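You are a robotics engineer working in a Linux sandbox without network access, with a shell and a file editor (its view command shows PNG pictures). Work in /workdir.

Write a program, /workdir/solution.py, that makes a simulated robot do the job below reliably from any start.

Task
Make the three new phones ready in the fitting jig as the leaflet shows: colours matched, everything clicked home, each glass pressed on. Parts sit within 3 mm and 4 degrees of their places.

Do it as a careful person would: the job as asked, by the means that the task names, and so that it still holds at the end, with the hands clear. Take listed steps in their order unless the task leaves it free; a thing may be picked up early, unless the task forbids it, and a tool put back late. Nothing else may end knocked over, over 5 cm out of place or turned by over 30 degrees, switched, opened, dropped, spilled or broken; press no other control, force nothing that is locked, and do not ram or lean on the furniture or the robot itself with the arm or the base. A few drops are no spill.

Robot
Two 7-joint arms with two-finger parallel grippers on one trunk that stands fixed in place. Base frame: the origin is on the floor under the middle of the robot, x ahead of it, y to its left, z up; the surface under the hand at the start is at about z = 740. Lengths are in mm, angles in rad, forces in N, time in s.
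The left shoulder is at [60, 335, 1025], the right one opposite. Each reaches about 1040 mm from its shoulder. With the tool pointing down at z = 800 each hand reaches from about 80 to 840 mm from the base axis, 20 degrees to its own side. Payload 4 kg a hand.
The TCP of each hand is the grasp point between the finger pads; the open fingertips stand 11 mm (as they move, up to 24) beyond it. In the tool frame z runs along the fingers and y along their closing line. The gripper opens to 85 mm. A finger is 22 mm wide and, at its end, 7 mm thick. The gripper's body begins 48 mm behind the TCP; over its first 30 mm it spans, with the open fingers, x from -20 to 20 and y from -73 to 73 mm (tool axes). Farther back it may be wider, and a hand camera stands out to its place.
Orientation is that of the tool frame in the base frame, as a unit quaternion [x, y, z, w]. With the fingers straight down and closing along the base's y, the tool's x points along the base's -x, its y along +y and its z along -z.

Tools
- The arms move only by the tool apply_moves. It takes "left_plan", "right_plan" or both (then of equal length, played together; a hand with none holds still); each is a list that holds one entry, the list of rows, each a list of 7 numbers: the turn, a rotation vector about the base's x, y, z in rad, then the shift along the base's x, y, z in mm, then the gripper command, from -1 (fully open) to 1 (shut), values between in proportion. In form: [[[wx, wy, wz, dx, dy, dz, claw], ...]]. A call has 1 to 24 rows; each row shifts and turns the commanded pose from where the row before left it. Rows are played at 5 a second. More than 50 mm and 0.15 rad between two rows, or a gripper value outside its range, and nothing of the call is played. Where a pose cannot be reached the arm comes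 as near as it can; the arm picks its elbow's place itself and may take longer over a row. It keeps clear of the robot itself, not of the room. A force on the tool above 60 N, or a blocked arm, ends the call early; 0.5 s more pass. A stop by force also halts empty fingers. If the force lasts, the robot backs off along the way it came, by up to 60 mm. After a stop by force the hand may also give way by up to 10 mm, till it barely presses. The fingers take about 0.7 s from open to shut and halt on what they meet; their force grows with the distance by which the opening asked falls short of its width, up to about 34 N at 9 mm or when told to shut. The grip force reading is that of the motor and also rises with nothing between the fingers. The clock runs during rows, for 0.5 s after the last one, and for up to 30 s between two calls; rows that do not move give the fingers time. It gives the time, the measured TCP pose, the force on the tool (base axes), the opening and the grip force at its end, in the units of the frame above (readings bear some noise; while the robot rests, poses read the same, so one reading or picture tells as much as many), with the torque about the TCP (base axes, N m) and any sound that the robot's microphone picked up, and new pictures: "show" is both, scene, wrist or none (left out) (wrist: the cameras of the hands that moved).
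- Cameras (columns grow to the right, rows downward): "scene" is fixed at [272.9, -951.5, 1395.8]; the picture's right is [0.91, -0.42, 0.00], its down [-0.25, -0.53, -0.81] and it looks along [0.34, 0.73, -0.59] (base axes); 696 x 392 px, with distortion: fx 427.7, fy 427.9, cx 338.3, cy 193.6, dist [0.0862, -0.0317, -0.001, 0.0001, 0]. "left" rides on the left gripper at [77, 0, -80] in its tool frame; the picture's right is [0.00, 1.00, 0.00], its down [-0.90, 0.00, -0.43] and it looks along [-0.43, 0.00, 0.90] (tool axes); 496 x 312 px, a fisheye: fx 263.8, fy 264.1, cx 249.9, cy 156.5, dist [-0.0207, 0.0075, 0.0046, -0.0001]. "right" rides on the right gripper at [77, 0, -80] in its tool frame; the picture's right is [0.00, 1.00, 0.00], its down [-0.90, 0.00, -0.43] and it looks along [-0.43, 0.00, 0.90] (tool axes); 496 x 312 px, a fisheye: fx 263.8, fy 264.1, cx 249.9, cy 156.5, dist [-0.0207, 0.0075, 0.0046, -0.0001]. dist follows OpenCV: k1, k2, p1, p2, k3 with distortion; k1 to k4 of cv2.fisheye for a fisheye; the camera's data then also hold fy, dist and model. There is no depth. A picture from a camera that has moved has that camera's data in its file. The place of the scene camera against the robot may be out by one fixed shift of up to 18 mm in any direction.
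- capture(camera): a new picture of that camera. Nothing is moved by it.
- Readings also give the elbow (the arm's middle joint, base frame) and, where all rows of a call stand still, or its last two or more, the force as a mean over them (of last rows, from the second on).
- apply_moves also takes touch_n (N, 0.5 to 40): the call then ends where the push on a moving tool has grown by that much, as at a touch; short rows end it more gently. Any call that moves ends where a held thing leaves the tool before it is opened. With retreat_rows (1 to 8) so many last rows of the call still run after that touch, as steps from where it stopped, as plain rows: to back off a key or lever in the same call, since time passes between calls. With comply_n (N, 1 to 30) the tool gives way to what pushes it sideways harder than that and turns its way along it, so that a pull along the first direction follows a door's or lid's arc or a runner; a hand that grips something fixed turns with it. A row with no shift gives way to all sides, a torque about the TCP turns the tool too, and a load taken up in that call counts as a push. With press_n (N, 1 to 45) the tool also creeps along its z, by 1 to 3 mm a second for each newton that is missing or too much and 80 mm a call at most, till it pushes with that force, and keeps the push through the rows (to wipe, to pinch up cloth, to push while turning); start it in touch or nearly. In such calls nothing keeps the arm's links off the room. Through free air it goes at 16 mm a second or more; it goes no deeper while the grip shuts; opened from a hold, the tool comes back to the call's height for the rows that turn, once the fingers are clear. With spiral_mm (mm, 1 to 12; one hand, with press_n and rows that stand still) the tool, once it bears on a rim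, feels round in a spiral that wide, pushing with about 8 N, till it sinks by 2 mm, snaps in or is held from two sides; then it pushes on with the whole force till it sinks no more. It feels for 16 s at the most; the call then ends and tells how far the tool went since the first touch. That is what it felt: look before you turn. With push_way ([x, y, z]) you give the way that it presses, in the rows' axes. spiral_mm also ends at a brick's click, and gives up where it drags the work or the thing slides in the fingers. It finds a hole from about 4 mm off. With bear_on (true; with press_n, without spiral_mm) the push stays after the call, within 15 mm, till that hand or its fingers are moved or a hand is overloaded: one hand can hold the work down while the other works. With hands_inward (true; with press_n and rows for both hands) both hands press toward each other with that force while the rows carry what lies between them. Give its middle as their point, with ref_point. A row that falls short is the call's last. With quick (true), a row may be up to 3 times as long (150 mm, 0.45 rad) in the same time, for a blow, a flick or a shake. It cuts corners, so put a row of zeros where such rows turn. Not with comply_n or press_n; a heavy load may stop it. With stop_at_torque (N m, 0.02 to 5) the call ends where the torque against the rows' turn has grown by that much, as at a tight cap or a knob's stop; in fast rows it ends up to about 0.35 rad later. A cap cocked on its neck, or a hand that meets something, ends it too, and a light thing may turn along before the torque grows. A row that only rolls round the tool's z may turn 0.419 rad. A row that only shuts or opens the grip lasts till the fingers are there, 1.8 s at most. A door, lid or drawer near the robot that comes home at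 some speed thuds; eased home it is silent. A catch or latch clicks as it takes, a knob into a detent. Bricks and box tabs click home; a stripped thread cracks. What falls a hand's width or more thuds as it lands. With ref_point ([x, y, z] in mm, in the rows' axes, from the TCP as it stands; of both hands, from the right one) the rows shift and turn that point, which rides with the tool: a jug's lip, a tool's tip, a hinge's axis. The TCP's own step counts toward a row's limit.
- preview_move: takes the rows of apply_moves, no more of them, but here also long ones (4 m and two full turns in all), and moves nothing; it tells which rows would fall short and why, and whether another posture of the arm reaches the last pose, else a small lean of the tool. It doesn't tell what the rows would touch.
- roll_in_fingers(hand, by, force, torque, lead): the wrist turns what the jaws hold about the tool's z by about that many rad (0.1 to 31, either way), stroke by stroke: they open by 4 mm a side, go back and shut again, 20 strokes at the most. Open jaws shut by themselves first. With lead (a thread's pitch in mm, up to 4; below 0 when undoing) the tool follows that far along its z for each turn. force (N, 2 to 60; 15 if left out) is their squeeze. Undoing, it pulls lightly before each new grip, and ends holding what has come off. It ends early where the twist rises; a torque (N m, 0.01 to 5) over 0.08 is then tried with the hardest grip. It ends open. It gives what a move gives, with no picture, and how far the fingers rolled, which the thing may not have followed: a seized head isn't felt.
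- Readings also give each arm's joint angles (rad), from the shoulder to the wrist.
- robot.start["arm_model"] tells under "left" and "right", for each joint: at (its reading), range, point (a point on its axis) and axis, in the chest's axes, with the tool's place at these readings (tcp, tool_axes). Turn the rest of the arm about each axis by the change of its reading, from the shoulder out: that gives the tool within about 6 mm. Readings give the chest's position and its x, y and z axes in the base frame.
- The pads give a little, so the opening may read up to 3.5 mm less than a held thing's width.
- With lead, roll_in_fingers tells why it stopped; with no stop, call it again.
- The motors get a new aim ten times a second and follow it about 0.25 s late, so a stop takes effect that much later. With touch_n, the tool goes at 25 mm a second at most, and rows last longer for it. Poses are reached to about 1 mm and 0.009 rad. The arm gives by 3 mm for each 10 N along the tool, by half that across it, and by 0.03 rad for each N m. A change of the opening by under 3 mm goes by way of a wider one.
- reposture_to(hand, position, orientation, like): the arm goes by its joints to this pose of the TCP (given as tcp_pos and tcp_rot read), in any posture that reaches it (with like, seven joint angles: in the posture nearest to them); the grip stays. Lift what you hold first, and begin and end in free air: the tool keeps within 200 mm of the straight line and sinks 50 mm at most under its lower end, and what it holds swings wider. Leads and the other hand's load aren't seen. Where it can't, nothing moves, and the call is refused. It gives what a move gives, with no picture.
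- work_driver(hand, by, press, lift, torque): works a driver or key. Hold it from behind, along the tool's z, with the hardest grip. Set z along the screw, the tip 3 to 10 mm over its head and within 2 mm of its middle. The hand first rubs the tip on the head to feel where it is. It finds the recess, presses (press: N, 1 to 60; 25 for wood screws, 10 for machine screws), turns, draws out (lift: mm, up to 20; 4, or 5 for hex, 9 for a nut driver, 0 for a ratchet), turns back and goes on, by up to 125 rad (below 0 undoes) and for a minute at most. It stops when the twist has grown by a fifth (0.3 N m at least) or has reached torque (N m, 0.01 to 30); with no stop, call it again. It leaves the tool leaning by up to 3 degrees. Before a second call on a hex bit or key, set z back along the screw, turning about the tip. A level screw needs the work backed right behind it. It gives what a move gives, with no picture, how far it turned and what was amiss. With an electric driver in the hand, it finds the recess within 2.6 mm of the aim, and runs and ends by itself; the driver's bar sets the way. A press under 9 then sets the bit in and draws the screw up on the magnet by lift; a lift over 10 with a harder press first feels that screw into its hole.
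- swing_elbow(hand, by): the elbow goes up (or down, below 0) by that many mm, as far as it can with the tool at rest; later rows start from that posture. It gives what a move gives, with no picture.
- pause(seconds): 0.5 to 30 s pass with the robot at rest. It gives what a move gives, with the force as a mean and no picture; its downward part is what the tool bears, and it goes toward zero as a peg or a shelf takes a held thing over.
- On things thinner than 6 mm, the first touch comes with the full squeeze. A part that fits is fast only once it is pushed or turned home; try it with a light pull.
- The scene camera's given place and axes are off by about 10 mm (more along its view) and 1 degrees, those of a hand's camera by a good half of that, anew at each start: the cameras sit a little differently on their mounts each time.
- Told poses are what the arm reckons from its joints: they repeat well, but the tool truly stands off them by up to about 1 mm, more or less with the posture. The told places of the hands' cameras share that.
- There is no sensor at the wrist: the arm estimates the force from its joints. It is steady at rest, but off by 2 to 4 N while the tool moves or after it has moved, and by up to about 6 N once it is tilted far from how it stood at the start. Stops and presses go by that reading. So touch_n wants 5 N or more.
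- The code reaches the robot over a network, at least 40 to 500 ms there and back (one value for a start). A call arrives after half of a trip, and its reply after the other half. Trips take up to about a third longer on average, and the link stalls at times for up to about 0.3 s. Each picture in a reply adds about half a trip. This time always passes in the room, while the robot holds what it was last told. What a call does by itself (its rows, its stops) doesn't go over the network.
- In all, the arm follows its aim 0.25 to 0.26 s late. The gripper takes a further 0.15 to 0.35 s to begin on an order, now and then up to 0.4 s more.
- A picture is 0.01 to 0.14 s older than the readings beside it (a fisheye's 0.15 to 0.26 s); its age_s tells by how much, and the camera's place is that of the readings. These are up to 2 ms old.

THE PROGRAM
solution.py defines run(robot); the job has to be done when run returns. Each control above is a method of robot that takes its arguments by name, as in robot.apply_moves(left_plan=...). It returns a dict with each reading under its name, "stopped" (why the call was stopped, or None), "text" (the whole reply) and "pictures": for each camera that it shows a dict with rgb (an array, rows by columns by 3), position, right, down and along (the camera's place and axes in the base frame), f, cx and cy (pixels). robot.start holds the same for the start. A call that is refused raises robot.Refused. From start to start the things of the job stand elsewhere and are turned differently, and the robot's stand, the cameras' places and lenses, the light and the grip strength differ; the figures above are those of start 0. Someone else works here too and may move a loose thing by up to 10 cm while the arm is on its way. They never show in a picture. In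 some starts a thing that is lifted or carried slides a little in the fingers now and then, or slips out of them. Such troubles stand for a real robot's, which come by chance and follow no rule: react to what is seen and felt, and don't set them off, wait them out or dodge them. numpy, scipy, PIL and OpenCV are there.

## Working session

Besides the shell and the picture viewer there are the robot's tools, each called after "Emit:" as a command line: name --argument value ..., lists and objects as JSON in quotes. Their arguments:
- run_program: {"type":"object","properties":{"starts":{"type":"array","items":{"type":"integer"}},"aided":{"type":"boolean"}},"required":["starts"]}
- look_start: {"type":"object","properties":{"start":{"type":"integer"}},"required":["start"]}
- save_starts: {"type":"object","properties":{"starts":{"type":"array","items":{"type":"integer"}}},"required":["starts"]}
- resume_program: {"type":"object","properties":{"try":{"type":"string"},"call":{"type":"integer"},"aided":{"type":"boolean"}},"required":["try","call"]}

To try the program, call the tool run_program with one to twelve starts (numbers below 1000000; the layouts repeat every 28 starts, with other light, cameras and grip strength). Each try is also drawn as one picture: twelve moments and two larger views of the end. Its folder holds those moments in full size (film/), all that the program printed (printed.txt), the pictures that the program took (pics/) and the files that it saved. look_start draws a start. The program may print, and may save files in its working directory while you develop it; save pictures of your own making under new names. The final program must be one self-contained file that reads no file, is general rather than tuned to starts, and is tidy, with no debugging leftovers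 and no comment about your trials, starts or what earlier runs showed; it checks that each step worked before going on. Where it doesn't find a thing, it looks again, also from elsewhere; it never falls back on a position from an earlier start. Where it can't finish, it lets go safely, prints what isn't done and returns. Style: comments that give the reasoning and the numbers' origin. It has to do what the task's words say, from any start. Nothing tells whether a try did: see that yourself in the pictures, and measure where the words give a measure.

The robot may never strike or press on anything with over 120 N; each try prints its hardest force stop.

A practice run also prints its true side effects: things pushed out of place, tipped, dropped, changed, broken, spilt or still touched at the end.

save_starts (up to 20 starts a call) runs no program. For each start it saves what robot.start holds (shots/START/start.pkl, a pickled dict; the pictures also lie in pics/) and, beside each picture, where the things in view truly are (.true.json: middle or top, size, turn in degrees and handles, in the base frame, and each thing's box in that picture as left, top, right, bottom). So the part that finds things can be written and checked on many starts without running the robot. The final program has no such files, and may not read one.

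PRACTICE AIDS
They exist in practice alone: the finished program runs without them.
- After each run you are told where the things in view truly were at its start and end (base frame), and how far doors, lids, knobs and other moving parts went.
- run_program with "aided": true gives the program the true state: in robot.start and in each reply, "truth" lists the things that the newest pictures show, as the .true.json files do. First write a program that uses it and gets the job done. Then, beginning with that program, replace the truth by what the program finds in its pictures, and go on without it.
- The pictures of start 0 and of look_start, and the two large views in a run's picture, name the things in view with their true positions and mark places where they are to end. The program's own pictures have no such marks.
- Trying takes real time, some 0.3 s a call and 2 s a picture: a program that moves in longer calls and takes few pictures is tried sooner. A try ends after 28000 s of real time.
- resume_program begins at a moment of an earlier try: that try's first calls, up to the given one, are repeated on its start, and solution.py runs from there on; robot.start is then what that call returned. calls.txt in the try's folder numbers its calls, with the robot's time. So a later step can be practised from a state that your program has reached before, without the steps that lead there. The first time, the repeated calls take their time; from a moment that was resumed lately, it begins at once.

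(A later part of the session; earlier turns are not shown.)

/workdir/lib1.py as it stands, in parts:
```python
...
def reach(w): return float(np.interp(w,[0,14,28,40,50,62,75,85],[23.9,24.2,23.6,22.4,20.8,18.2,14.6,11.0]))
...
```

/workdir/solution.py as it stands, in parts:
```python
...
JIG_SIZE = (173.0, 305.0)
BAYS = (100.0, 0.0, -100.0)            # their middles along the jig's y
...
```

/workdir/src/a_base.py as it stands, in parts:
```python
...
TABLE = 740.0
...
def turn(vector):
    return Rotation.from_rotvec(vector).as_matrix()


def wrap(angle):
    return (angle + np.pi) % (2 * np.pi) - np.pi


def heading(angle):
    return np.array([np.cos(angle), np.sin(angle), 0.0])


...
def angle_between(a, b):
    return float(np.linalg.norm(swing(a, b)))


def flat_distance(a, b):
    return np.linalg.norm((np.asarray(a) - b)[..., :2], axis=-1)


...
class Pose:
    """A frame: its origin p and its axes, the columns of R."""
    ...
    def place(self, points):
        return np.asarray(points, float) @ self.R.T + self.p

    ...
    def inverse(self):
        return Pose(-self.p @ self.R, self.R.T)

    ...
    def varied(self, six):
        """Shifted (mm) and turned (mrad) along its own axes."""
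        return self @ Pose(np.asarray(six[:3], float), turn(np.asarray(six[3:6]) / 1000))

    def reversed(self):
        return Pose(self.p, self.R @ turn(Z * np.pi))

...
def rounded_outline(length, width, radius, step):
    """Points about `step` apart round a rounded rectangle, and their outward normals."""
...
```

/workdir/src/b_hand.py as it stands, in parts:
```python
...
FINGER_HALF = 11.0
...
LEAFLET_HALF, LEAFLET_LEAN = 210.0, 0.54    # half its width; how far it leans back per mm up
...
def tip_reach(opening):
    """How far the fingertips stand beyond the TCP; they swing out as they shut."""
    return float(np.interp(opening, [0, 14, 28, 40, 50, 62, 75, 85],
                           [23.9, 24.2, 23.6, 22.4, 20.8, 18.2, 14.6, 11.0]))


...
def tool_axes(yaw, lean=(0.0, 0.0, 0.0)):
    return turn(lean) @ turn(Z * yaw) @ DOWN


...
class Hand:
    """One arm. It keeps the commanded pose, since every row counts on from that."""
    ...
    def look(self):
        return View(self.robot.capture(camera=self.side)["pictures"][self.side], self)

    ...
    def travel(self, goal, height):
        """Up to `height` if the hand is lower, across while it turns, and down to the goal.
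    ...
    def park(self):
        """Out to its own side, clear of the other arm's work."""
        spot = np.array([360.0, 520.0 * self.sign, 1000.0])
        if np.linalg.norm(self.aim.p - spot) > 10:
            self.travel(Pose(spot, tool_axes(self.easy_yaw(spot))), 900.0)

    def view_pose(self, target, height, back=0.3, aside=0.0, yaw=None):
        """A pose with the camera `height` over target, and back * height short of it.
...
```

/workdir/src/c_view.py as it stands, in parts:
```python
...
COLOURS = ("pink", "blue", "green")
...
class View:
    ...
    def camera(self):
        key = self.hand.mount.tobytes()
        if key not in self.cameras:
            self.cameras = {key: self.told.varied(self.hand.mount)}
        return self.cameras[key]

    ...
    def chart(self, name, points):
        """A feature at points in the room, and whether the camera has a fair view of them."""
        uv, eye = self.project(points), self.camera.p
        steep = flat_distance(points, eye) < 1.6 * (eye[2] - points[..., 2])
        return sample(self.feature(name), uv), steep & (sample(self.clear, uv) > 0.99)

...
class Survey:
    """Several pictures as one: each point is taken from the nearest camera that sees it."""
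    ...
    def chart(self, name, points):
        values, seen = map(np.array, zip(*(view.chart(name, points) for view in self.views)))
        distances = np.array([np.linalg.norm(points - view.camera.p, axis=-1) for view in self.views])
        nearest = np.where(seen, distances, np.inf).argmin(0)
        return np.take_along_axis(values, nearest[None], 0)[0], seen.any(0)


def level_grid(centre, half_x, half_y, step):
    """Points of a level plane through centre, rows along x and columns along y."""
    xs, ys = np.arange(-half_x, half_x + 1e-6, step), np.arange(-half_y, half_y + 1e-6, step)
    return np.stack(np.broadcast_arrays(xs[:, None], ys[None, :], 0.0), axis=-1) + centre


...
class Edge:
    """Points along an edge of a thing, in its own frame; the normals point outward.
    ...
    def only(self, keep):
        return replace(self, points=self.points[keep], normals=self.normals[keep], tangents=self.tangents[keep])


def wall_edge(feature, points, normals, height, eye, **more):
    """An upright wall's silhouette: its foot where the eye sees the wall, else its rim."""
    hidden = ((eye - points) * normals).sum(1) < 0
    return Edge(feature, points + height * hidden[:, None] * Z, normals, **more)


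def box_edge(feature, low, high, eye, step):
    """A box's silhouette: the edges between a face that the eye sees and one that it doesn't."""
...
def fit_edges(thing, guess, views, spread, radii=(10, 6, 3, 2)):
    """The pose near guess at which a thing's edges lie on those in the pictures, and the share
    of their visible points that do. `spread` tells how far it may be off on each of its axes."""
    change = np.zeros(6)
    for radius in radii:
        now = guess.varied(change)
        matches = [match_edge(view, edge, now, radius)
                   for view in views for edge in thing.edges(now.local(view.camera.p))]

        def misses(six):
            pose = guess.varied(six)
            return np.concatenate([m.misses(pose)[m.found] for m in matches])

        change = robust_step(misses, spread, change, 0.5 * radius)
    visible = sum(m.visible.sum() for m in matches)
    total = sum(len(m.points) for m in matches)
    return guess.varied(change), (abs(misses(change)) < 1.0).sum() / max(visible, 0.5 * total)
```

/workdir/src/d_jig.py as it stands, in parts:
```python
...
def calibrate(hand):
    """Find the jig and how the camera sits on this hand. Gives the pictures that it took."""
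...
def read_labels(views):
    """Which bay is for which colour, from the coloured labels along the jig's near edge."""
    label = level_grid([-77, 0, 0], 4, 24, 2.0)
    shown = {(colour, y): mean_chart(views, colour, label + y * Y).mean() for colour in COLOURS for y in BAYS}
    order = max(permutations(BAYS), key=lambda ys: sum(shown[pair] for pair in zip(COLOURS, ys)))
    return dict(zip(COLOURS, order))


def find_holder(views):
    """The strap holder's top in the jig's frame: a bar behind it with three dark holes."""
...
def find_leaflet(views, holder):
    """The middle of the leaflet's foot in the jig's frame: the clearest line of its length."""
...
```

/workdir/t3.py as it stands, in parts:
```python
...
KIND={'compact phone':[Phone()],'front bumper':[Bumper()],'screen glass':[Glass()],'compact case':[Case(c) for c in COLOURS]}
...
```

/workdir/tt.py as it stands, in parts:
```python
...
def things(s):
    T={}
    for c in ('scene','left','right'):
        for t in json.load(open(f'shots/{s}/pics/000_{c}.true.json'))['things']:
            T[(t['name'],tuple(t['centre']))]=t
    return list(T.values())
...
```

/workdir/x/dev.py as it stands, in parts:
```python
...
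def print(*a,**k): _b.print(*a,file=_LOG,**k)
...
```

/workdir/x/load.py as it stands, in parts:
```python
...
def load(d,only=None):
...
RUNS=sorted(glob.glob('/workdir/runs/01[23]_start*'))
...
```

```bash
cd /workdir && cat > src/e_parts.py <<'E'


# ---------------------------------------------------------------- the flat parts

# How far a guessed pose may be off along and about its axes, in mm and mrad.
LEVEL = (6, 6, 0.05, 0.5, 0.5, 100)    # lying flat at a known height
LOOSE = (6, 6, 8, 80, 80, 100)
SLID = (4, 0.3, 3, 3, 60, 10)          # between the fingers, it can only slide along the pads
STEP = 2.0                             # mm between the points of a chart that is searched


def rounded_distance(points, length, width, radius):
    """The distance of points from a rounded rectangle's outline, below 0 inside it."""
    q = abs(points[..., :2]) - [length / 2 - radius, width / 2 - radius]
    return np.linalg.norm(np.maximum(q, 0), axis=-1) + np.minimum(q.max(-1), 0) - radius


def mean_at(view, feature, pose, points):
    """The feature's mean over those of a thing's points that the picture shows, or nan."""
    value, seen = view.chart(feature, pose.place(points))
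    return value[seen].mean() if seen.any() else np.nan


def box(pose, x, y, half_x, half_y, top):
    """An obstacle, given in a thing's frame: middle, yaw, half sizes and the top's height."""
    slope = half_x * abs(pose.R[2, 0]) + half_y * abs(pose.R[2, 1])
    middle = pose.place([x, y, top])
    return [middle[0], middle[1], pose.yaw, half_x, half_y, middle[2] + slope]


class Part:
    """A flat part. Its frame lies in the middle of its underside, x along its length.

    size: length, width, height, corner radius. rest: how high its stand holds it over the
    table. seat: how high it lies over the jig's top once it is home. least: the lowest score
    of its pattern that is worth a closer look.
    """
    two_ways = False                   # whether it fits turned end for end
    spots = (0.0,)                     # where along it the fingers may grip
    tips = 1.5                         # how high the fingertips stay over its underside
    squeeze = 0.0                      # the opening asked for; 0 is the hardest grip
    steepest = 0.28                    # the tool's pitch at which the pads still get a good hold
    sound, push = "snap", 16.0         # what is heard as it goes home, and the force for that
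    presses = ((0, 0), (-35, 0), (35, 0))    # for a push with empty fingers: place and opening

    @property
    def width(self):
        return self.size[1]

    def grip(self, spot, flip, pitch):
        """The tool's pose in the part's frame; the lower corner of the fingers sets its height."""
        axes = tool_axes(flip, -pitch * Y)
        tips = np.array([spot, 0, self.tips + FINGER_HALF * abs(np.sin(pitch))])
        return Pose(tips - tip_reach(self.width) * axes[:, 2], axes)

    def boxes(self, pose):
        return [box(pose, 0, 0, self.size[0] / 2, self.size[1] / 2, self.size[2])]

    def pattern(self, distance):
        """Where the feature is high and where low, by the distance from the outline."""
        return (distance > -14) & (distance < -1.5), (distance > 1.5) & (distance < 6)

    def spot(self, source, centre, reach, height):
        """Rough poses at that height, each after its score, from a match every 7.5 degrees."""
        grid = level_grid([*centre[:2], height + self.size[2]], *np.add(reach, 76), STEP)
        value, seen = source.chart(self.feature, grid)
        seen = seen.astype(np.float32)
        best, best_yaw = np.zeros(seen.shape), np.zeros(seen.shape)
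        patch = level_grid([0, 0, 0], 76, 76, STEP)
        for yaw in np.arange(24) * np.pi / 24 - np.pi / 2:
            distance = rounded_distance(patch @ turn(Z * yaw), *self.size[:2], self.size[3])
            score = 0
            for zone, sign in zip(self.pattern(distance), (1, -1)):
                kernel = (zone / zone.sum()).astype(np.float32)
                cover, total = (cv2.filter2D(image, -1, kernel, borderType=cv2.BORDER_CONSTANT)
                                for image in (seen, value * seen))
                score = score + np.where(cover > 0.7, sign * total / np.maximum(cover, 0.7), -9)
            best_yaw[score > best] = yaw
            best = np.maximum(best, score)
        found = []
        while best.max() > self.least and len(found) < 12:
            at = np.unravel_index(best.argmax(), best.shape)
            found.append((best[at], Pose.level(*grid[at][:2], height, best_yaw[at])))
            best[flat_distance(grid, grid[at]) < 45] = 0
        return found

    def fit(self, rough, views):
        """The exact pose near a rough one, and the share of the edges that bear it out.

        One picture tells height and tilt poorly, so they change only on clear evidence.
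        """
        level = fit_edges(self, rough, views, LEVEL)[0]
        near, free = fit_edges(self, level, views, LOOSE, (3, 2)), fit_edges(self, rough, views, LOOSE)
        pose, share = free if free[1] > near[1] + 0.1 else near
        same = abs(pose.p[2] - level.p[2]) < 3 and angle_between(pose.R[:, 2], level.R[:, 2]) < 0.06
        return level if same else pose, share

    def settle(self, rough, view):
        """The pose near a rough one, x toward the part's far end; None if it isn't there."""
        pose, share = self.fit(rough, [view])
        if share < 0.5 or not TABLE - 4 < pose.p[2] < TABLE + 45:
            return None
        if self.two_ways:
            return pose
        ahead, behind = np.nan_to_num([self.mark(view, way) for way in (pose, pose.reversed())])
        return None if abs(ahead - behind) < 0.25 else pose if ahead > behind else pose.reversed()

    def in_hand(self, expected, view):
        """Where the part truly is between the fingers; None if it isn't seen there."""
        fits = [fit_edges(self, expected, [view], spread, radii) for spread, radii in
                (((4, 0.3, 0.05, 0.5, 0.5, 5), (6, 4, 3, 2)), (SLID, (6, 4, 3, 2)), (SLID, (20, 12, 7, 4, 3, 2)))]
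        pose, share = max(((pose, share - 0.08 * k) for k, (pose, share) in enumerate(fits)), key=lambda fit: fit[1])
        return pose if share > 0.35 else None


class Case(Part):
    """A tray with a gap in each long wall, a camera hole and an eyelet at its far end."""
    size, rest, seat, least = (127.0, 62.0, 7.0, 9.5), 0.0, 0.0, 0.55
    spots, squeeze = (-27.0, 27.0), 56.0          # beside the gaps, and gently
    sound, push, presses = None, 8.0, ((0, 0),)   # it only lies between the bay's brackets
    EYELET = np.array([72.5, 12.0, 6.0])

    def __init__(self, colour):
        self.name, self.feature = f"{colour} case", colour

    def boxes(self, pose):
        return [box(pose, 0, 0, 63.5, 31, 1.5), box(pose, *self.EYELET[:2], 6, 6, 6),
                *(box(pose, 62 * end, 0, 2, 31, 7) for end in (1, -1)),
                *(box(pose, 39 * end, 29.5 * side, 24.5, 2, 7) for end, side in product((1, -1), repeat=2))]

    def edges(self, eye):
        points, normals = rounded_outline(126.3, 61.5, 9.5, 2.5)    # its rim is rounded off
        whole = (abs(points[:, 0]) > 17) & ((abs(points[:, 0]) < 60) | (abs(points[:, 1]) < 4)
                                            | (points[:, 0] * points[:, 1] < 0))
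        return [wall_edge(self.feature, points[whole], normals[whole], self.size[2], eye)]

    def mark(self, view, pose):
        ring = [self.EYELET - Z + 4.5 * heading(a) for a in np.arange(8) * np.pi / 4]
        hole = [(x, -14, 1) for x in range(32, 46, 2)]
        return np.nanmean([mean_at(view, self.feature, pose, ring),
                           1 - mean_at(view, self.feature, pose, hole), 0.0]) * 1.5


class Phone(Part):
    """Its black face ends 0.8 inside the frame; the home bar is at its near end."""
    name, feature = "phone", "dark"
    size, rest, seat, least = (122.0, 57.0, 8.3, 7.5), 11.0, 1.5, 0.5
    push = 20.0                        # it snaps at about 10 N

    def edges(self, eye):
        points, normals = rounded_outline(120.5, 55.3, 7, 2.5)
        return [Edge("dark", points + self.size[2] * Z, normals, least=0.2)]

    def mark(self, view, pose):
        bar = np.array([(-55, y, self.size[2]) for y in range(-5, 6)])
        light = {d: mean_at(view, "light", pose, bar + d * X) for d in (-3.5, -1, 0, 1, 4)}
        return max(light[-1], light[0], light[1]) - max(light[-3.5], light[4])


class Bumper(Part):
    """A white frame, 3.4 wide."""
    name, feature, two_ways = "bumper", "light", True
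    size, rest, seat, least = (127.0, 62.0, 5.0, 9.0), 11.0, 7.0, 0.25
    tips, squeeze = 0.5, 56.0
    presses = ((0, 52), (-35, 52), (35, 52))      # a fingertip on each long rail

    def pattern(self, distance):
        return abs(distance + 2) < 2, (abs(distance + 2) > 4.5) & (abs(distance + 2) < 8)

    def edges(self, eye):
        points, normals = rounded_outline(126.7, 61.8, 9, 3.0)
        return [wall_edge("light", points, normals, self.size[2], eye, least=0.12),
                wall_edge("light", points - 3.4 * normals, -normals, self.size[2], eye, least=0.12)]


class Glass(Part):
    """Clear but for a pale border; its orange tab is a plate with an upright fin to grip."""
    name, feature, two_ways = "glass", "orange", True
    size, rest, seat = (117.0, 52.0, 19.0, 5.0), 8.0, 9.8
    width, tips, steepest, sound = 2.0, 4.0, 0.42, "pop"
    presses = ((0, 18), (-32, 0), (32, 0))        # first astride the tab

    class Tab:
        @staticmethod
        def edges(eye):
            plate = box_edge("orange", (-15, -8, 0.7), (15, 8, 1.7), eye, 1.5)
            fin = box_edge("orange", (-15, -1, 1.7), (15, 1, 19), eye, 1.5)
            # Where the one stands before the other, orange meets orange and shows no edge.
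            behind = eye + (fin.points - eye) * ((eye[2] - 1.7) / (eye[2] - fin.points[:, 2]))[:, None]
            share = eye[1] / (eye[1] - plate.points[:, 1] + 1e-6)
            before = eye + (plate.points - eye) * share[:, None]
            return [plate.only((share > 1) | (abs(before[:, 0]) > 16) | (abs(before[:, 2] - 10) > 10)),
                    fin.only((abs(behind[:, 0]) > 16) | (abs(behind[:, 1]) > 9))]

    def boxes(self, pose):
        return [box(pose, 0, 0, 58.5, 26, 1.7), box(pose, 0, 0, 15, 2, 19)]

    def edges(self, eye):
        points, normals = rounded_outline(115.5, 50, 4.5, 3.5)
        return [*self.Tab.edges(eye), Edge("light", points + 0.7 * Z, normals, line=True, least=0.04)]

    def spot(self, source, centre, reach, height):
        grid = level_grid([*centre[:2], height + 4], *reach, 1.0)
        orange, seen = source.chart("orange", grid)
        _, _, stats, middles = cv2.connectedComponentsWithStats(((orange > 0.5) & seen).astype(np.uint8))
        # The plate alone covers 480 square mm, and with the fin seen aslant up to twice that.
        return [(-abs(np.log(area / 650)), Pose.level(*(grid[0, 0] + [row, column, -4])))
                for area, (column, row) in zip(stats[1:, cv2.CC_STAT_AREA], middles[1:]) if 200 < area < 2000]

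    def fit(self, rough, views):
        # The tab first: the border is faint, and the print on the stand looks much like it.
        starts = [rough.varied([0, 0, 0, 0, 0, 1000 * k * np.pi / 6]) for k in range(6)]
        fits = [fit_edges(self.Tab, start, views, (6, 6, 4, 30, 30, 300), (8, 5, 3, 2)) for start in starts]
        pose, share = max(fits, key=lambda fit: fit[1])
        pose = fit_edges(self, pose, views, (2, 2, 3, 50, 50, 40), (6, 4, 3, 2))[0]
        # The stand's print fakes up to 5 degrees of pitch; the fingers set a small tilt right.
        return Pose.level(*pose.p, pose.yaw) if pose.tilt < 0.11 else pose, share + 0.1
E
cat > src/g_room.py <<'E'


# ---------------------------------------------------------------- the room

FIELD = np.array([600.0, -50.0, TABLE]), (320, 660)    # what the hands can work on: middle, half sizes
# Where each hand's camera looks from 280 mm up; the pictures overlap by a part's length.
SURVEY = {"left": [(440, 430), (440, 200), (720, 430), (720, 200), (740, 0)],
          "right": [(440, -20), (440, -240), (440, -470), (720, -500), (720, -260)]}


def gaps(points, boxes):
    """How near the points come to each box; below 0 inside it."""
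    x, y, yaw, half_x, half_y, top = np.array(boxes).T
    dx, dy, cos, sin = points[:, :1] - x, points[:, 1:2] - y, np.cos(yaw), np.sin(yaw)
    return np.maximum(np.maximum(abs(dx * cos + dy * sin) - half_x, abs(dy * cos - dx * sin) - half_y),
                      points[:, 2:] - top).min(0)


def crowding(points, boxes):
    """A cost that begins 3 mm from an obstacle, and is endless inside one."""
    room = gaps(points, boxes)
    return np.inf if room.min() < 0 else float((np.maximum(1 - room / 3, 0) ** 2).sum())


@dataclass(eq=False)
class Loose:
    """A flat part that is not home yet, where it was last seen or let go."""
    part: Part
    pose: Pose


class Room:
    """What is known about the table and the things on it."""

    def __init__(self, robot):
        self.hands = [Hand(robot, "left"), Hand(robot, "right")]
        self.hand = self.hands[1]      # the one at work; the other one is parked
        self.bays, self.holder = {}, None
        self.survey, self.stands, self.loose = None, [], []
        self.seated = {colour: [] for colour in COLOURS}
        self.buttons, self.cords = {}, {}    # by colour: the button's pose, points of its strap
        self.blanks = []               # places that proved to hold no such thing: name, point

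    def use(self, hand):
        for other in self.hands:
            if other is not hand:
                other.park()
        self.hand = hand
        return hand

    def hand_near(self, point):
        """The hand at work, unless the point lies well on the other one's side."""
        if self.hand.sign * point[1] < -60:
            self.use(self.hands[point[1] < 0])
        return self.hand

    def learn(self):
        """Calibrate both cameras, and find the fixed things."""
        close, wide = [], []
        for hand in self.hands[::-1]:
            close += calibrate(self.use(hand))
            wide += self.sweep(hand)
        self.survey = Survey(wide)
        self.bays, self.holder = read_labels(close), find_holder(close)
        leaflet = find_leaflet(close + wide, self.holder)
        for hand in self.hands:
            hand.leaflet = hand.jig @ leaflet

    def sweep(self, hand, height=280.0, aside=0.0):
        views = []
        for x, y in SURVEY[hand.side]:
            hand.travel(hand.view_pose(np.array([x, y, TABLE]), height, aside=aside), 900)
            views.append(hand.look())
        return views

    def look_round(self, round_):
        """Survey the table anew, each round from other places."""
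        hands = sorted(self.hands, key=lambda hand: hand is not self.hand)
        self.survey = Survey([view for hand in hands for view in
                              self.sweep(self.use(hand), 250 + 20 * (round_ % 3), 0.15 * (-1) ** round_)])

    # -- places, as a hand reckons them

    def bay(self, hand, colour, part):
        return hand.jig @ Pose.level(0, self.bays[colour], part.seat)

    def hole(self, hand, colour):
        """The hole in the strap holder behind that colour's bay."""
        return (hand.jig @ self.holder).place([0, HOLE_PITCH * np.sign(self.bays[colour]), 0])

    def eyelet(self, hand, colour):
        return self.bay(hand, colour, Case).place(Case.EYELET)

    def obstacles(self, but=None):
        """Boxes round all that is known, but for one loose part or one colour's button."""
        jig = self.hand.jig
        boxes = [[0, 0, 0, 9999, 9999, TABLE], *self.stands, box(jig, 0, 0, *np.divide(JIG_SIZE, 2), 0),
                 box(jig @ self.holder, 0, 0, 12, 120, 0)]
        for y, end, side in product(BAYS, (1, -1), (1, -1)):    # the bays' corner brackets
            boxes += [box(jig, 56 * end, y + 34.5 * side, 13, 2.5, 5), box(jig, 66.5 * end, y + 28 * side, 2.5, 9, 5)]
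        for colour, parts in self.seated.items():
            boxes += [b for part in parts for b in part.boxes(self.bay(self.hand, colour, part))]
        boxes += [b for thing in self.loose if thing is not but for b in thing.part.boxes(thing.pose)]
        return boxes + [box(Pose.level(*pose.p), 0, 0, 9, 9, 8) for colour, pose in self.buttons.items() if colour != but]

    def free_spot(self, near, half_x, half_y, but=None):
        """A bare place of that size on the table before the jig, within both hands' reach."""
        boxes = self.obstacles(but)[1:]
        cords = np.concatenate([np.zeros((1, 3))] + [c for colour, c in self.cords.items() if colour != but])
        area = level_grid([0, 0, 0], half_x, half_y, 10.0).reshape(-1, 3)
        spots = level_grid([420, 0, TABLE], 60, 240, 20.0).reshape(-1, 3)

        def merit(spot):
            on_cord = np.max(abs(cords - spot)[:, :2] - [half_x, half_y], axis=1).min()
            return min(gaps(spot + area - 20 * Z, boxes).min(), on_cord, 10) - 0.01 * flat_distance(spot, near)
        return max(spots, key=merit)

    # -- finding things in the survey

    def is_blank(self, name, point):
        return any(name == other and flat_distance(point, place) < 30 for other, place in self.blanks)

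    def in_bay(self, pose):
        """Whether a pose is that of a bay: a pad, or a part that is home."""
        local = self.hand.jig.inverse() @ pose
        return any(flat_distance(local.p, y * Y) < 8 for y in BAYS) and abs(np.sin(local.yaw)) < 0.15

    def behind_leaflet(self, points):
        """The leaflet stands up, so in a chart of the table it covers a widening strip."""
        q = self.hand.leaflet.local(points)
        return (q[..., 0] > 0) & (abs(q[..., 1]) < LEAFLET_HALF + 0.7 * q[..., 0])

    def search(self, part, count):
        """Note the likeliest parts of that kind in the survey."""
        self.loose = [thing for thing in self.loose if thing.part.name != part.name]
        found = [hit for height in {TABLE, TABLE + part.rest} for hit in part.spot(self.survey, *FIELD, height)]
        poses = []
        for _, rough in sorted(found, key=lambda hit: -hit[0]):
            if (len(poses) == count or self.behind_leaflet(rough.p) or self.is_blank(part.name, rough.p)
                    or any(flat_distance(rough.p, pose.p) < 20 for pose in poses)):
                continue
            pose, share = part.fit(rough, self.survey.views_of(rough.p))
            if share > 0.5 and not self.in_bay(pose) and TABLE - 10 < pose.p[2] < TABLE + 45:
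                poses.append(pose)
        self.loose += [Loose(part, pose) for pose in poses]
        # A stand reaches out about half a pitch (85) beyond the parts on it.
        self.stands += [box(pose, 0, 0, 60, 42, 0) for pose in poses
                        if part.rest and abs(pose.p[2] - TABLE - part.rest) < 3 and pose.tilt < 0.05]

    def strap_patches(self, source, colour, centre, reach):
        """Patches of that colour, apart from its case and the print, the most strap-like first.

        Each comes as its thickest point, where the button should be, and all its points.
        """
        grid = level_grid([*centre[:2], TABLE + 10], *reach, 1.5)
        value, seen = source.chart(colour, grid)
        label = self.hand.jig.local(grid) - [-77, self.bays[colour], 0]
        mask = (value > 0.5) & seen & ~self.behind_leaflet(grid) & (rounded_distance(label, 14, 56, 1) > 2)
        cases = [thing.pose for thing in self.loose if thing.part.feature == colour]
        for case in cases + [self.bay(self.hand, colour, Case)] * bool(self.seated[colour]):
            mask &= rounded_distance(case.local(grid), 127, 62, 9) > 5
            mask &= flat_distance(grid, case.place(Case.EYELET)) > 11
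        mask = cv2.morphologyEx(mask.astype(np.uint8), cv2.MORPH_OPEN, np.ones((2, 2)))
        depth = cv2.distanceTransform(mask, cv2.DIST_L2, 3)
        count, labels = cv2.connectedComponents(cv2.dilate(mask, np.ones((7, 7))))
        patches = []
        for inside in ((labels == k) & (mask > 0) for k in range(1, count)):
            area = inside.sum() * 1.5 ** 2
            if 100 < area < 3000:      # a whole strap covers about 1000 square mm
                patches.append((abs(np.log(area / 1000)), grid[inside][depth[inside].argmax()], grid[inside][::5]))
        return [patch[1:] for patch in sorted(patches, key=lambda patch: patch[0])]
E
python3 - <<'E'
s=open('/workdir/src/c_view.py').read()
s=s.replace('''        return np.take_along_axis(values, nearest[None], 0)[0], seen.any(0)
''','''        return np.take_along_axis(values, nearest[None], 0)[0], seen.any(0)

    def views_of(self, point):
        """The picture that shows most of what lies round a point, and the nearest of those."""
        area = level_grid(point, 70, 70, 14.0)
        return [max(self.views, key=lambda view: view.chart("light", area)[1].mean()
                    - np.linalg.norm(view.camera.p - point) / 500)]
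''')
open('/workdir/src/c_view.py','w').write(s)
E
cat >> x/load.py <<'E'
def room_of(H,V):
    room=Room.__new__(Room); room.hands=[H['left'],H['right']]; room.hand=H['left']
    room.stands,room.loose,room.blanks,room.buttons,room.cords=[],[],[],{},{}; room.seated={c:[] for c in COLOURS}
    cal=[v for v in V if v.tag=='cal']; sv=[v for v in V if v.tag=='survey']
    room.survey=Survey(sv); room.bays=dict(zip(COLOURS,BAYS)); room.holder=find_holder(cal); l=find_leaflet(cal+sv,room.holder)
    for h in room.hands: h.leaflet=h.jig@l
    return room
E
cat > t9.py <<'E'
exec(open('x/load.py').read())
NAME={'phone':'compact phone','bumper':'front bumper','glass':'screen glass'}
for d in RUNS[int(sys.argv[1])::2]:
    H,V=load(d); room=room_of(H,V); t0=time.time()
    T=list({(t['name'],tuple(t['centre'])):t for v in V[:24] for t in v.truth}.values())
    for part,n in [(Case(c),1) for c in COLOURS]+[(Phone(),3),(Bumper(),3),(Glass(),3)]: room.search(part,n)
    out=[]
    for th in room.loose:
        c=th.pose.place([7.5 if 'case' in th.part.name else 0,0,th.part.size[2]/2])
        t=min([t for t in T if t['name']==NAME.get(th.part.name,'compact case')],key=lambda t:flat_distance(c,t['centre']))
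        e=c-t['centre']; dy=np.degrees(wrap(2*(th.pose.yaw-np.radians(t['yaw']+90)))/2)
        if abs(e).max()>3.5 or abs(dy)>3: out.append((th.part.name,e.round().tolist(),round(dy)))
    B=np.array([t['centre'] for t in T if t['name']=='strap button'])
    S=[[(int(flat_distance(B,p).min()),int(len(q)*11)) for p,q in room.strap_patches(room.survey,c,*FIELD)] for c in COLOURS]
    print(d[-2:],len(room.loose),out,S,'%.0fs'%(time.time()-t0))
E
python3 t9.py 0 > /tmp/a & python3 t9.py 1 > /tmp/b; wait; cat /tmp/a /tmp/b
```

```text
28 12 [('pink case', [4.0, -5.0, -9.0], 1), ('glass', [3.0, -5.0, -8.0], 1)] [[(2, 825)], [(3, 1199)], [(29, 693), (1, 121)]] 23s
31 12 [('pink case', [5.0, -3.0, -7.0], 1), ('phone', [-1.0, -0.0, 4.0], 1), ('glass', [0.0, 2.0, -4.0], 0)] [[(5, 979), (152, 143)], [(5, 1078)], [(2, 847)]] 23s
34 12 [] [[(2, 847)], [(6, 495)], [(3, 1188)]] 23s
38 12 [('pink case', [4.0, -1.0, -5.0], 0), ('blue case', [5.0, -1.0, -4.0], 1), ('phone', [-2.0, 0.0, 6.0], 0), ('bumper', [5.0, 2.0, -5.0], 0), ('glass', [2.0, -2.0, -8.0], 2), ('glass', [5.0, -2.0, -7.0], 1)] [[(4, 1001)], [(5, 1056), (203, 187)], [(2, 286)]] 21s
29 12 [('pink case', [4.0, -1.0, -5.0], 1), ('phone', [-12.0, 15.0, 32.0], -4), ('glass', [4.0, 0.0, -8.0], -2)] [[(7, 616), (78, 165)], [(5, 1166)], [(5, 506)]] 28s
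32 12 [('glass', [6.0, 2.0, -11.0], -1)] [[], [(1, 1287)], [(3, 1089)]] 26s
36 12 [('green case', [3.0, -4.0, -7.0], 0), ('glass', [2.0, -1.0, -6.0], -1), ('glass', [4.0, 0.0, -8.0], 0)] [[(3, 946)], [(2, 1199)], [(9, 836)]] 22s
43 12 [('pink case', [4.0, -2.0, -5.0], 0), ('phone', [-5.0, 13.0, 30.0], -6), ('glass', [2.0, -0.0, -4.0], 0)] [[(3, 935)], [(6, 803)], [(9, 638)]] 25s
46 12 [('phone', [3.0, -0.0, -6.0], 0), ('glass', [2.0, 0.0, -5.0], 0)] [[(84, 253), (28, 209)], [(1, 1067)], [(5, 451)]] 31sTraceback (most recent call last):
  File "/workdir/t9.py", line 6, in <module>
    for part,n in [(Case(c),1) for c in COLOURS]+[(Phone(),3),(Bumper(),3),(Glass(),3)]: room.search(part,n)
                                                                                         ~~~~~~~~~~~^^^^^^^^
  File "<string>", line 1262, in search
  File "<string>", line 955, in fit
  File "<string>", line 604, in fit_edges
  File "<string>", line 561, in match_edge
  File "<string>", line 372, in sample
cv2.error: OpenCV(4.12.0) /io/opencv/modules/imgproc/src/imgwarp.cpp:1703: error: (-215:Assertion failed) !_map1.empty() in function 'remap'
```

```bash
cd /workdir && python3 - <<'E'
s=open('src/c_view.py').read()
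s=s.replace("for view in views for edge in thing.edges(now.local(view.camera.p))]","for view in views for edge in thing.edges(now.local(view.camera.p)) if len(edge.points)]")
open('src/c_view.py','w').write(s)
E
cat > t10.py <<'E'
exec(open('t3.py').read().split("if __name__")[0])
rows=[]
for d in RUNS[int(sys.argv[1])::2]:
    H,V=load(d)
    for i,v in enumerate(V):
      if isinstance(v.tag,tuple) and v.tag[0] in('compact phone','compact case','front bumper'):
        n,c,k=v.tag; c=np.array(c)
        ts=[t for t in v.truth if t['name']==n and flat_distance(t['centre'],c)<(100 if n!='compact case' else 10)]
        for t in ts:
          part=max(KIND[n],key=lambda p:v.chart(p.feature,np.array([t['centre']],float))[0][0])
          P=Pose.level(*t['centre'][:2],TABLE+part.rest,np.radians(t['yaw']+90)); 
          if n=='compact case': P=P.varied([-7.5,0,0,0,0,0])
          r=P.varied([1.5,-1.5,0,0,0,50])
          level,s0=fit_edges(part,r,[v],LEVEL); near,s1=fit_edges(part,level,[v],LOOSE,(3,2)); free,s2=fit_edges(part,r,[v],LOOSE)
          e=level.p-P.p
          main=flat_distance(t['centre'],c)<10
          rows.append((n,k,main,s0,s1,s2,*e[:2],near.p[2]-P.p[2],np.degrees(near.tilt),free.p[2]-P.p[2],np.degrees(free.tilt)))
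          if main and (s0<0.7 or s2>s1+0.05 or abs(e).max()>1.6): print(d[-2:],v.n,n[-6:],k,np.round(rows[-1][3:6],2).tolist(),np.array(rows[-1][6:]))
np.set_printoptions(precision=2)
for n in KIND:
  for k in(0,1):
    a=np.array([r[3:] for r in rows if r[0]==n and r[1]==k and r[2]])
    if len(a): print(n[-6:],k,np.median(a,0),a.std(0)[3:6])
E
python3 t10.py 0 > /tmp/a & python3 t10.py 1 > /tmp/b; wait; cat /tmp/a /tmp/b
```

```text
28 26  phone 0 [0.99, 1.0, 1.0] [ 0.2 -1.7 -0.6  0.4 -0.6  0.4]
28 36 bumper 0 [0.92, 0.91, 0.91] [-0.8 -1.7  0.1  2.4  0.2  3.1]
34 24 t case 0 [0.98, 0.99, 0.99] [-1.8 -1.1  0.2  1.3  0.2  1.2]
 phone 0 [ 0.99  1.    1.   -0.   -0.27 -0.44  0.42 -0.44  0.43] [0.24 0.73 0.24]
 phone 1 [ 0.99  0.99  0.99  0.23 -0.36  0.05  0.18  0.05  0.18] [0.42 0.47 0.2 ]
bumper 0 [ 0.9   0.9   0.9  -0.55 -0.03 -0.14  0.86 -0.04  0.99] [0.53 0.81 0.37]
bumper 1 [ 0.85  0.84  0.85 -0.71  0.05  0.15  0.54  0.16  0.6 ] [0.71 0.85 0.23]
t case 0 [ 0.9   0.99  0.99 -0.03 -0.17 -1.77  1.03 -1.81  1.07] [0.89 0.55 1.24]
t case 1 [ 0.95  0.97  0.98  0.4  -0.23  0.08  0.69  0.06  0.68] [0.46 0.5  0.7 ]
29 24 t case 0 [0.97, 1.0, 1.0] [ 1.9 -0.6  0.4  1.7  0.5  1.9]
29 25 t case 1 [0.97, 0.98, 0.98] [ 2.1 -0.5  0.7  0.8  0.7  0.8]
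43 30  phone 0 [0.98, 0.98, 0.98] [ 1.7 -0.4 -0.2  0.6 -0.2  0.6]
 phone 0 [ 0.98  0.99  0.99  0.56  0.32 -0.47  0.25 -0.48  0.25] [0.91 0.46 0.49]
 phone 1 [ 0.96  0.99  0.99  0.01  0.19 -0.42  0.2  -0.43  0.2 ] [0.63 0.53 0.34]
bumper 0 [ 0.91  0.91  0.9   0.29 -0.41  0.37  0.63  0.38  1.15] [0.49 0.18 0.27]
bumper 1 [ 0.85  0.84  0.84  0.07 -0.33  0.17  0.48  0.18  0.52] [0.39 0.19 0.39]
t case 0 [ 0.93  0.99  0.99  0.36  0.19 -1.89  1.   -1.93  1.1 ] [0.83 0.36 1.38]
t case 1 [0.97 0.98 0.98 0.09 0.04 0.3  0.93 0.32 0.85] [0.99 0.31 0.8 ]
```

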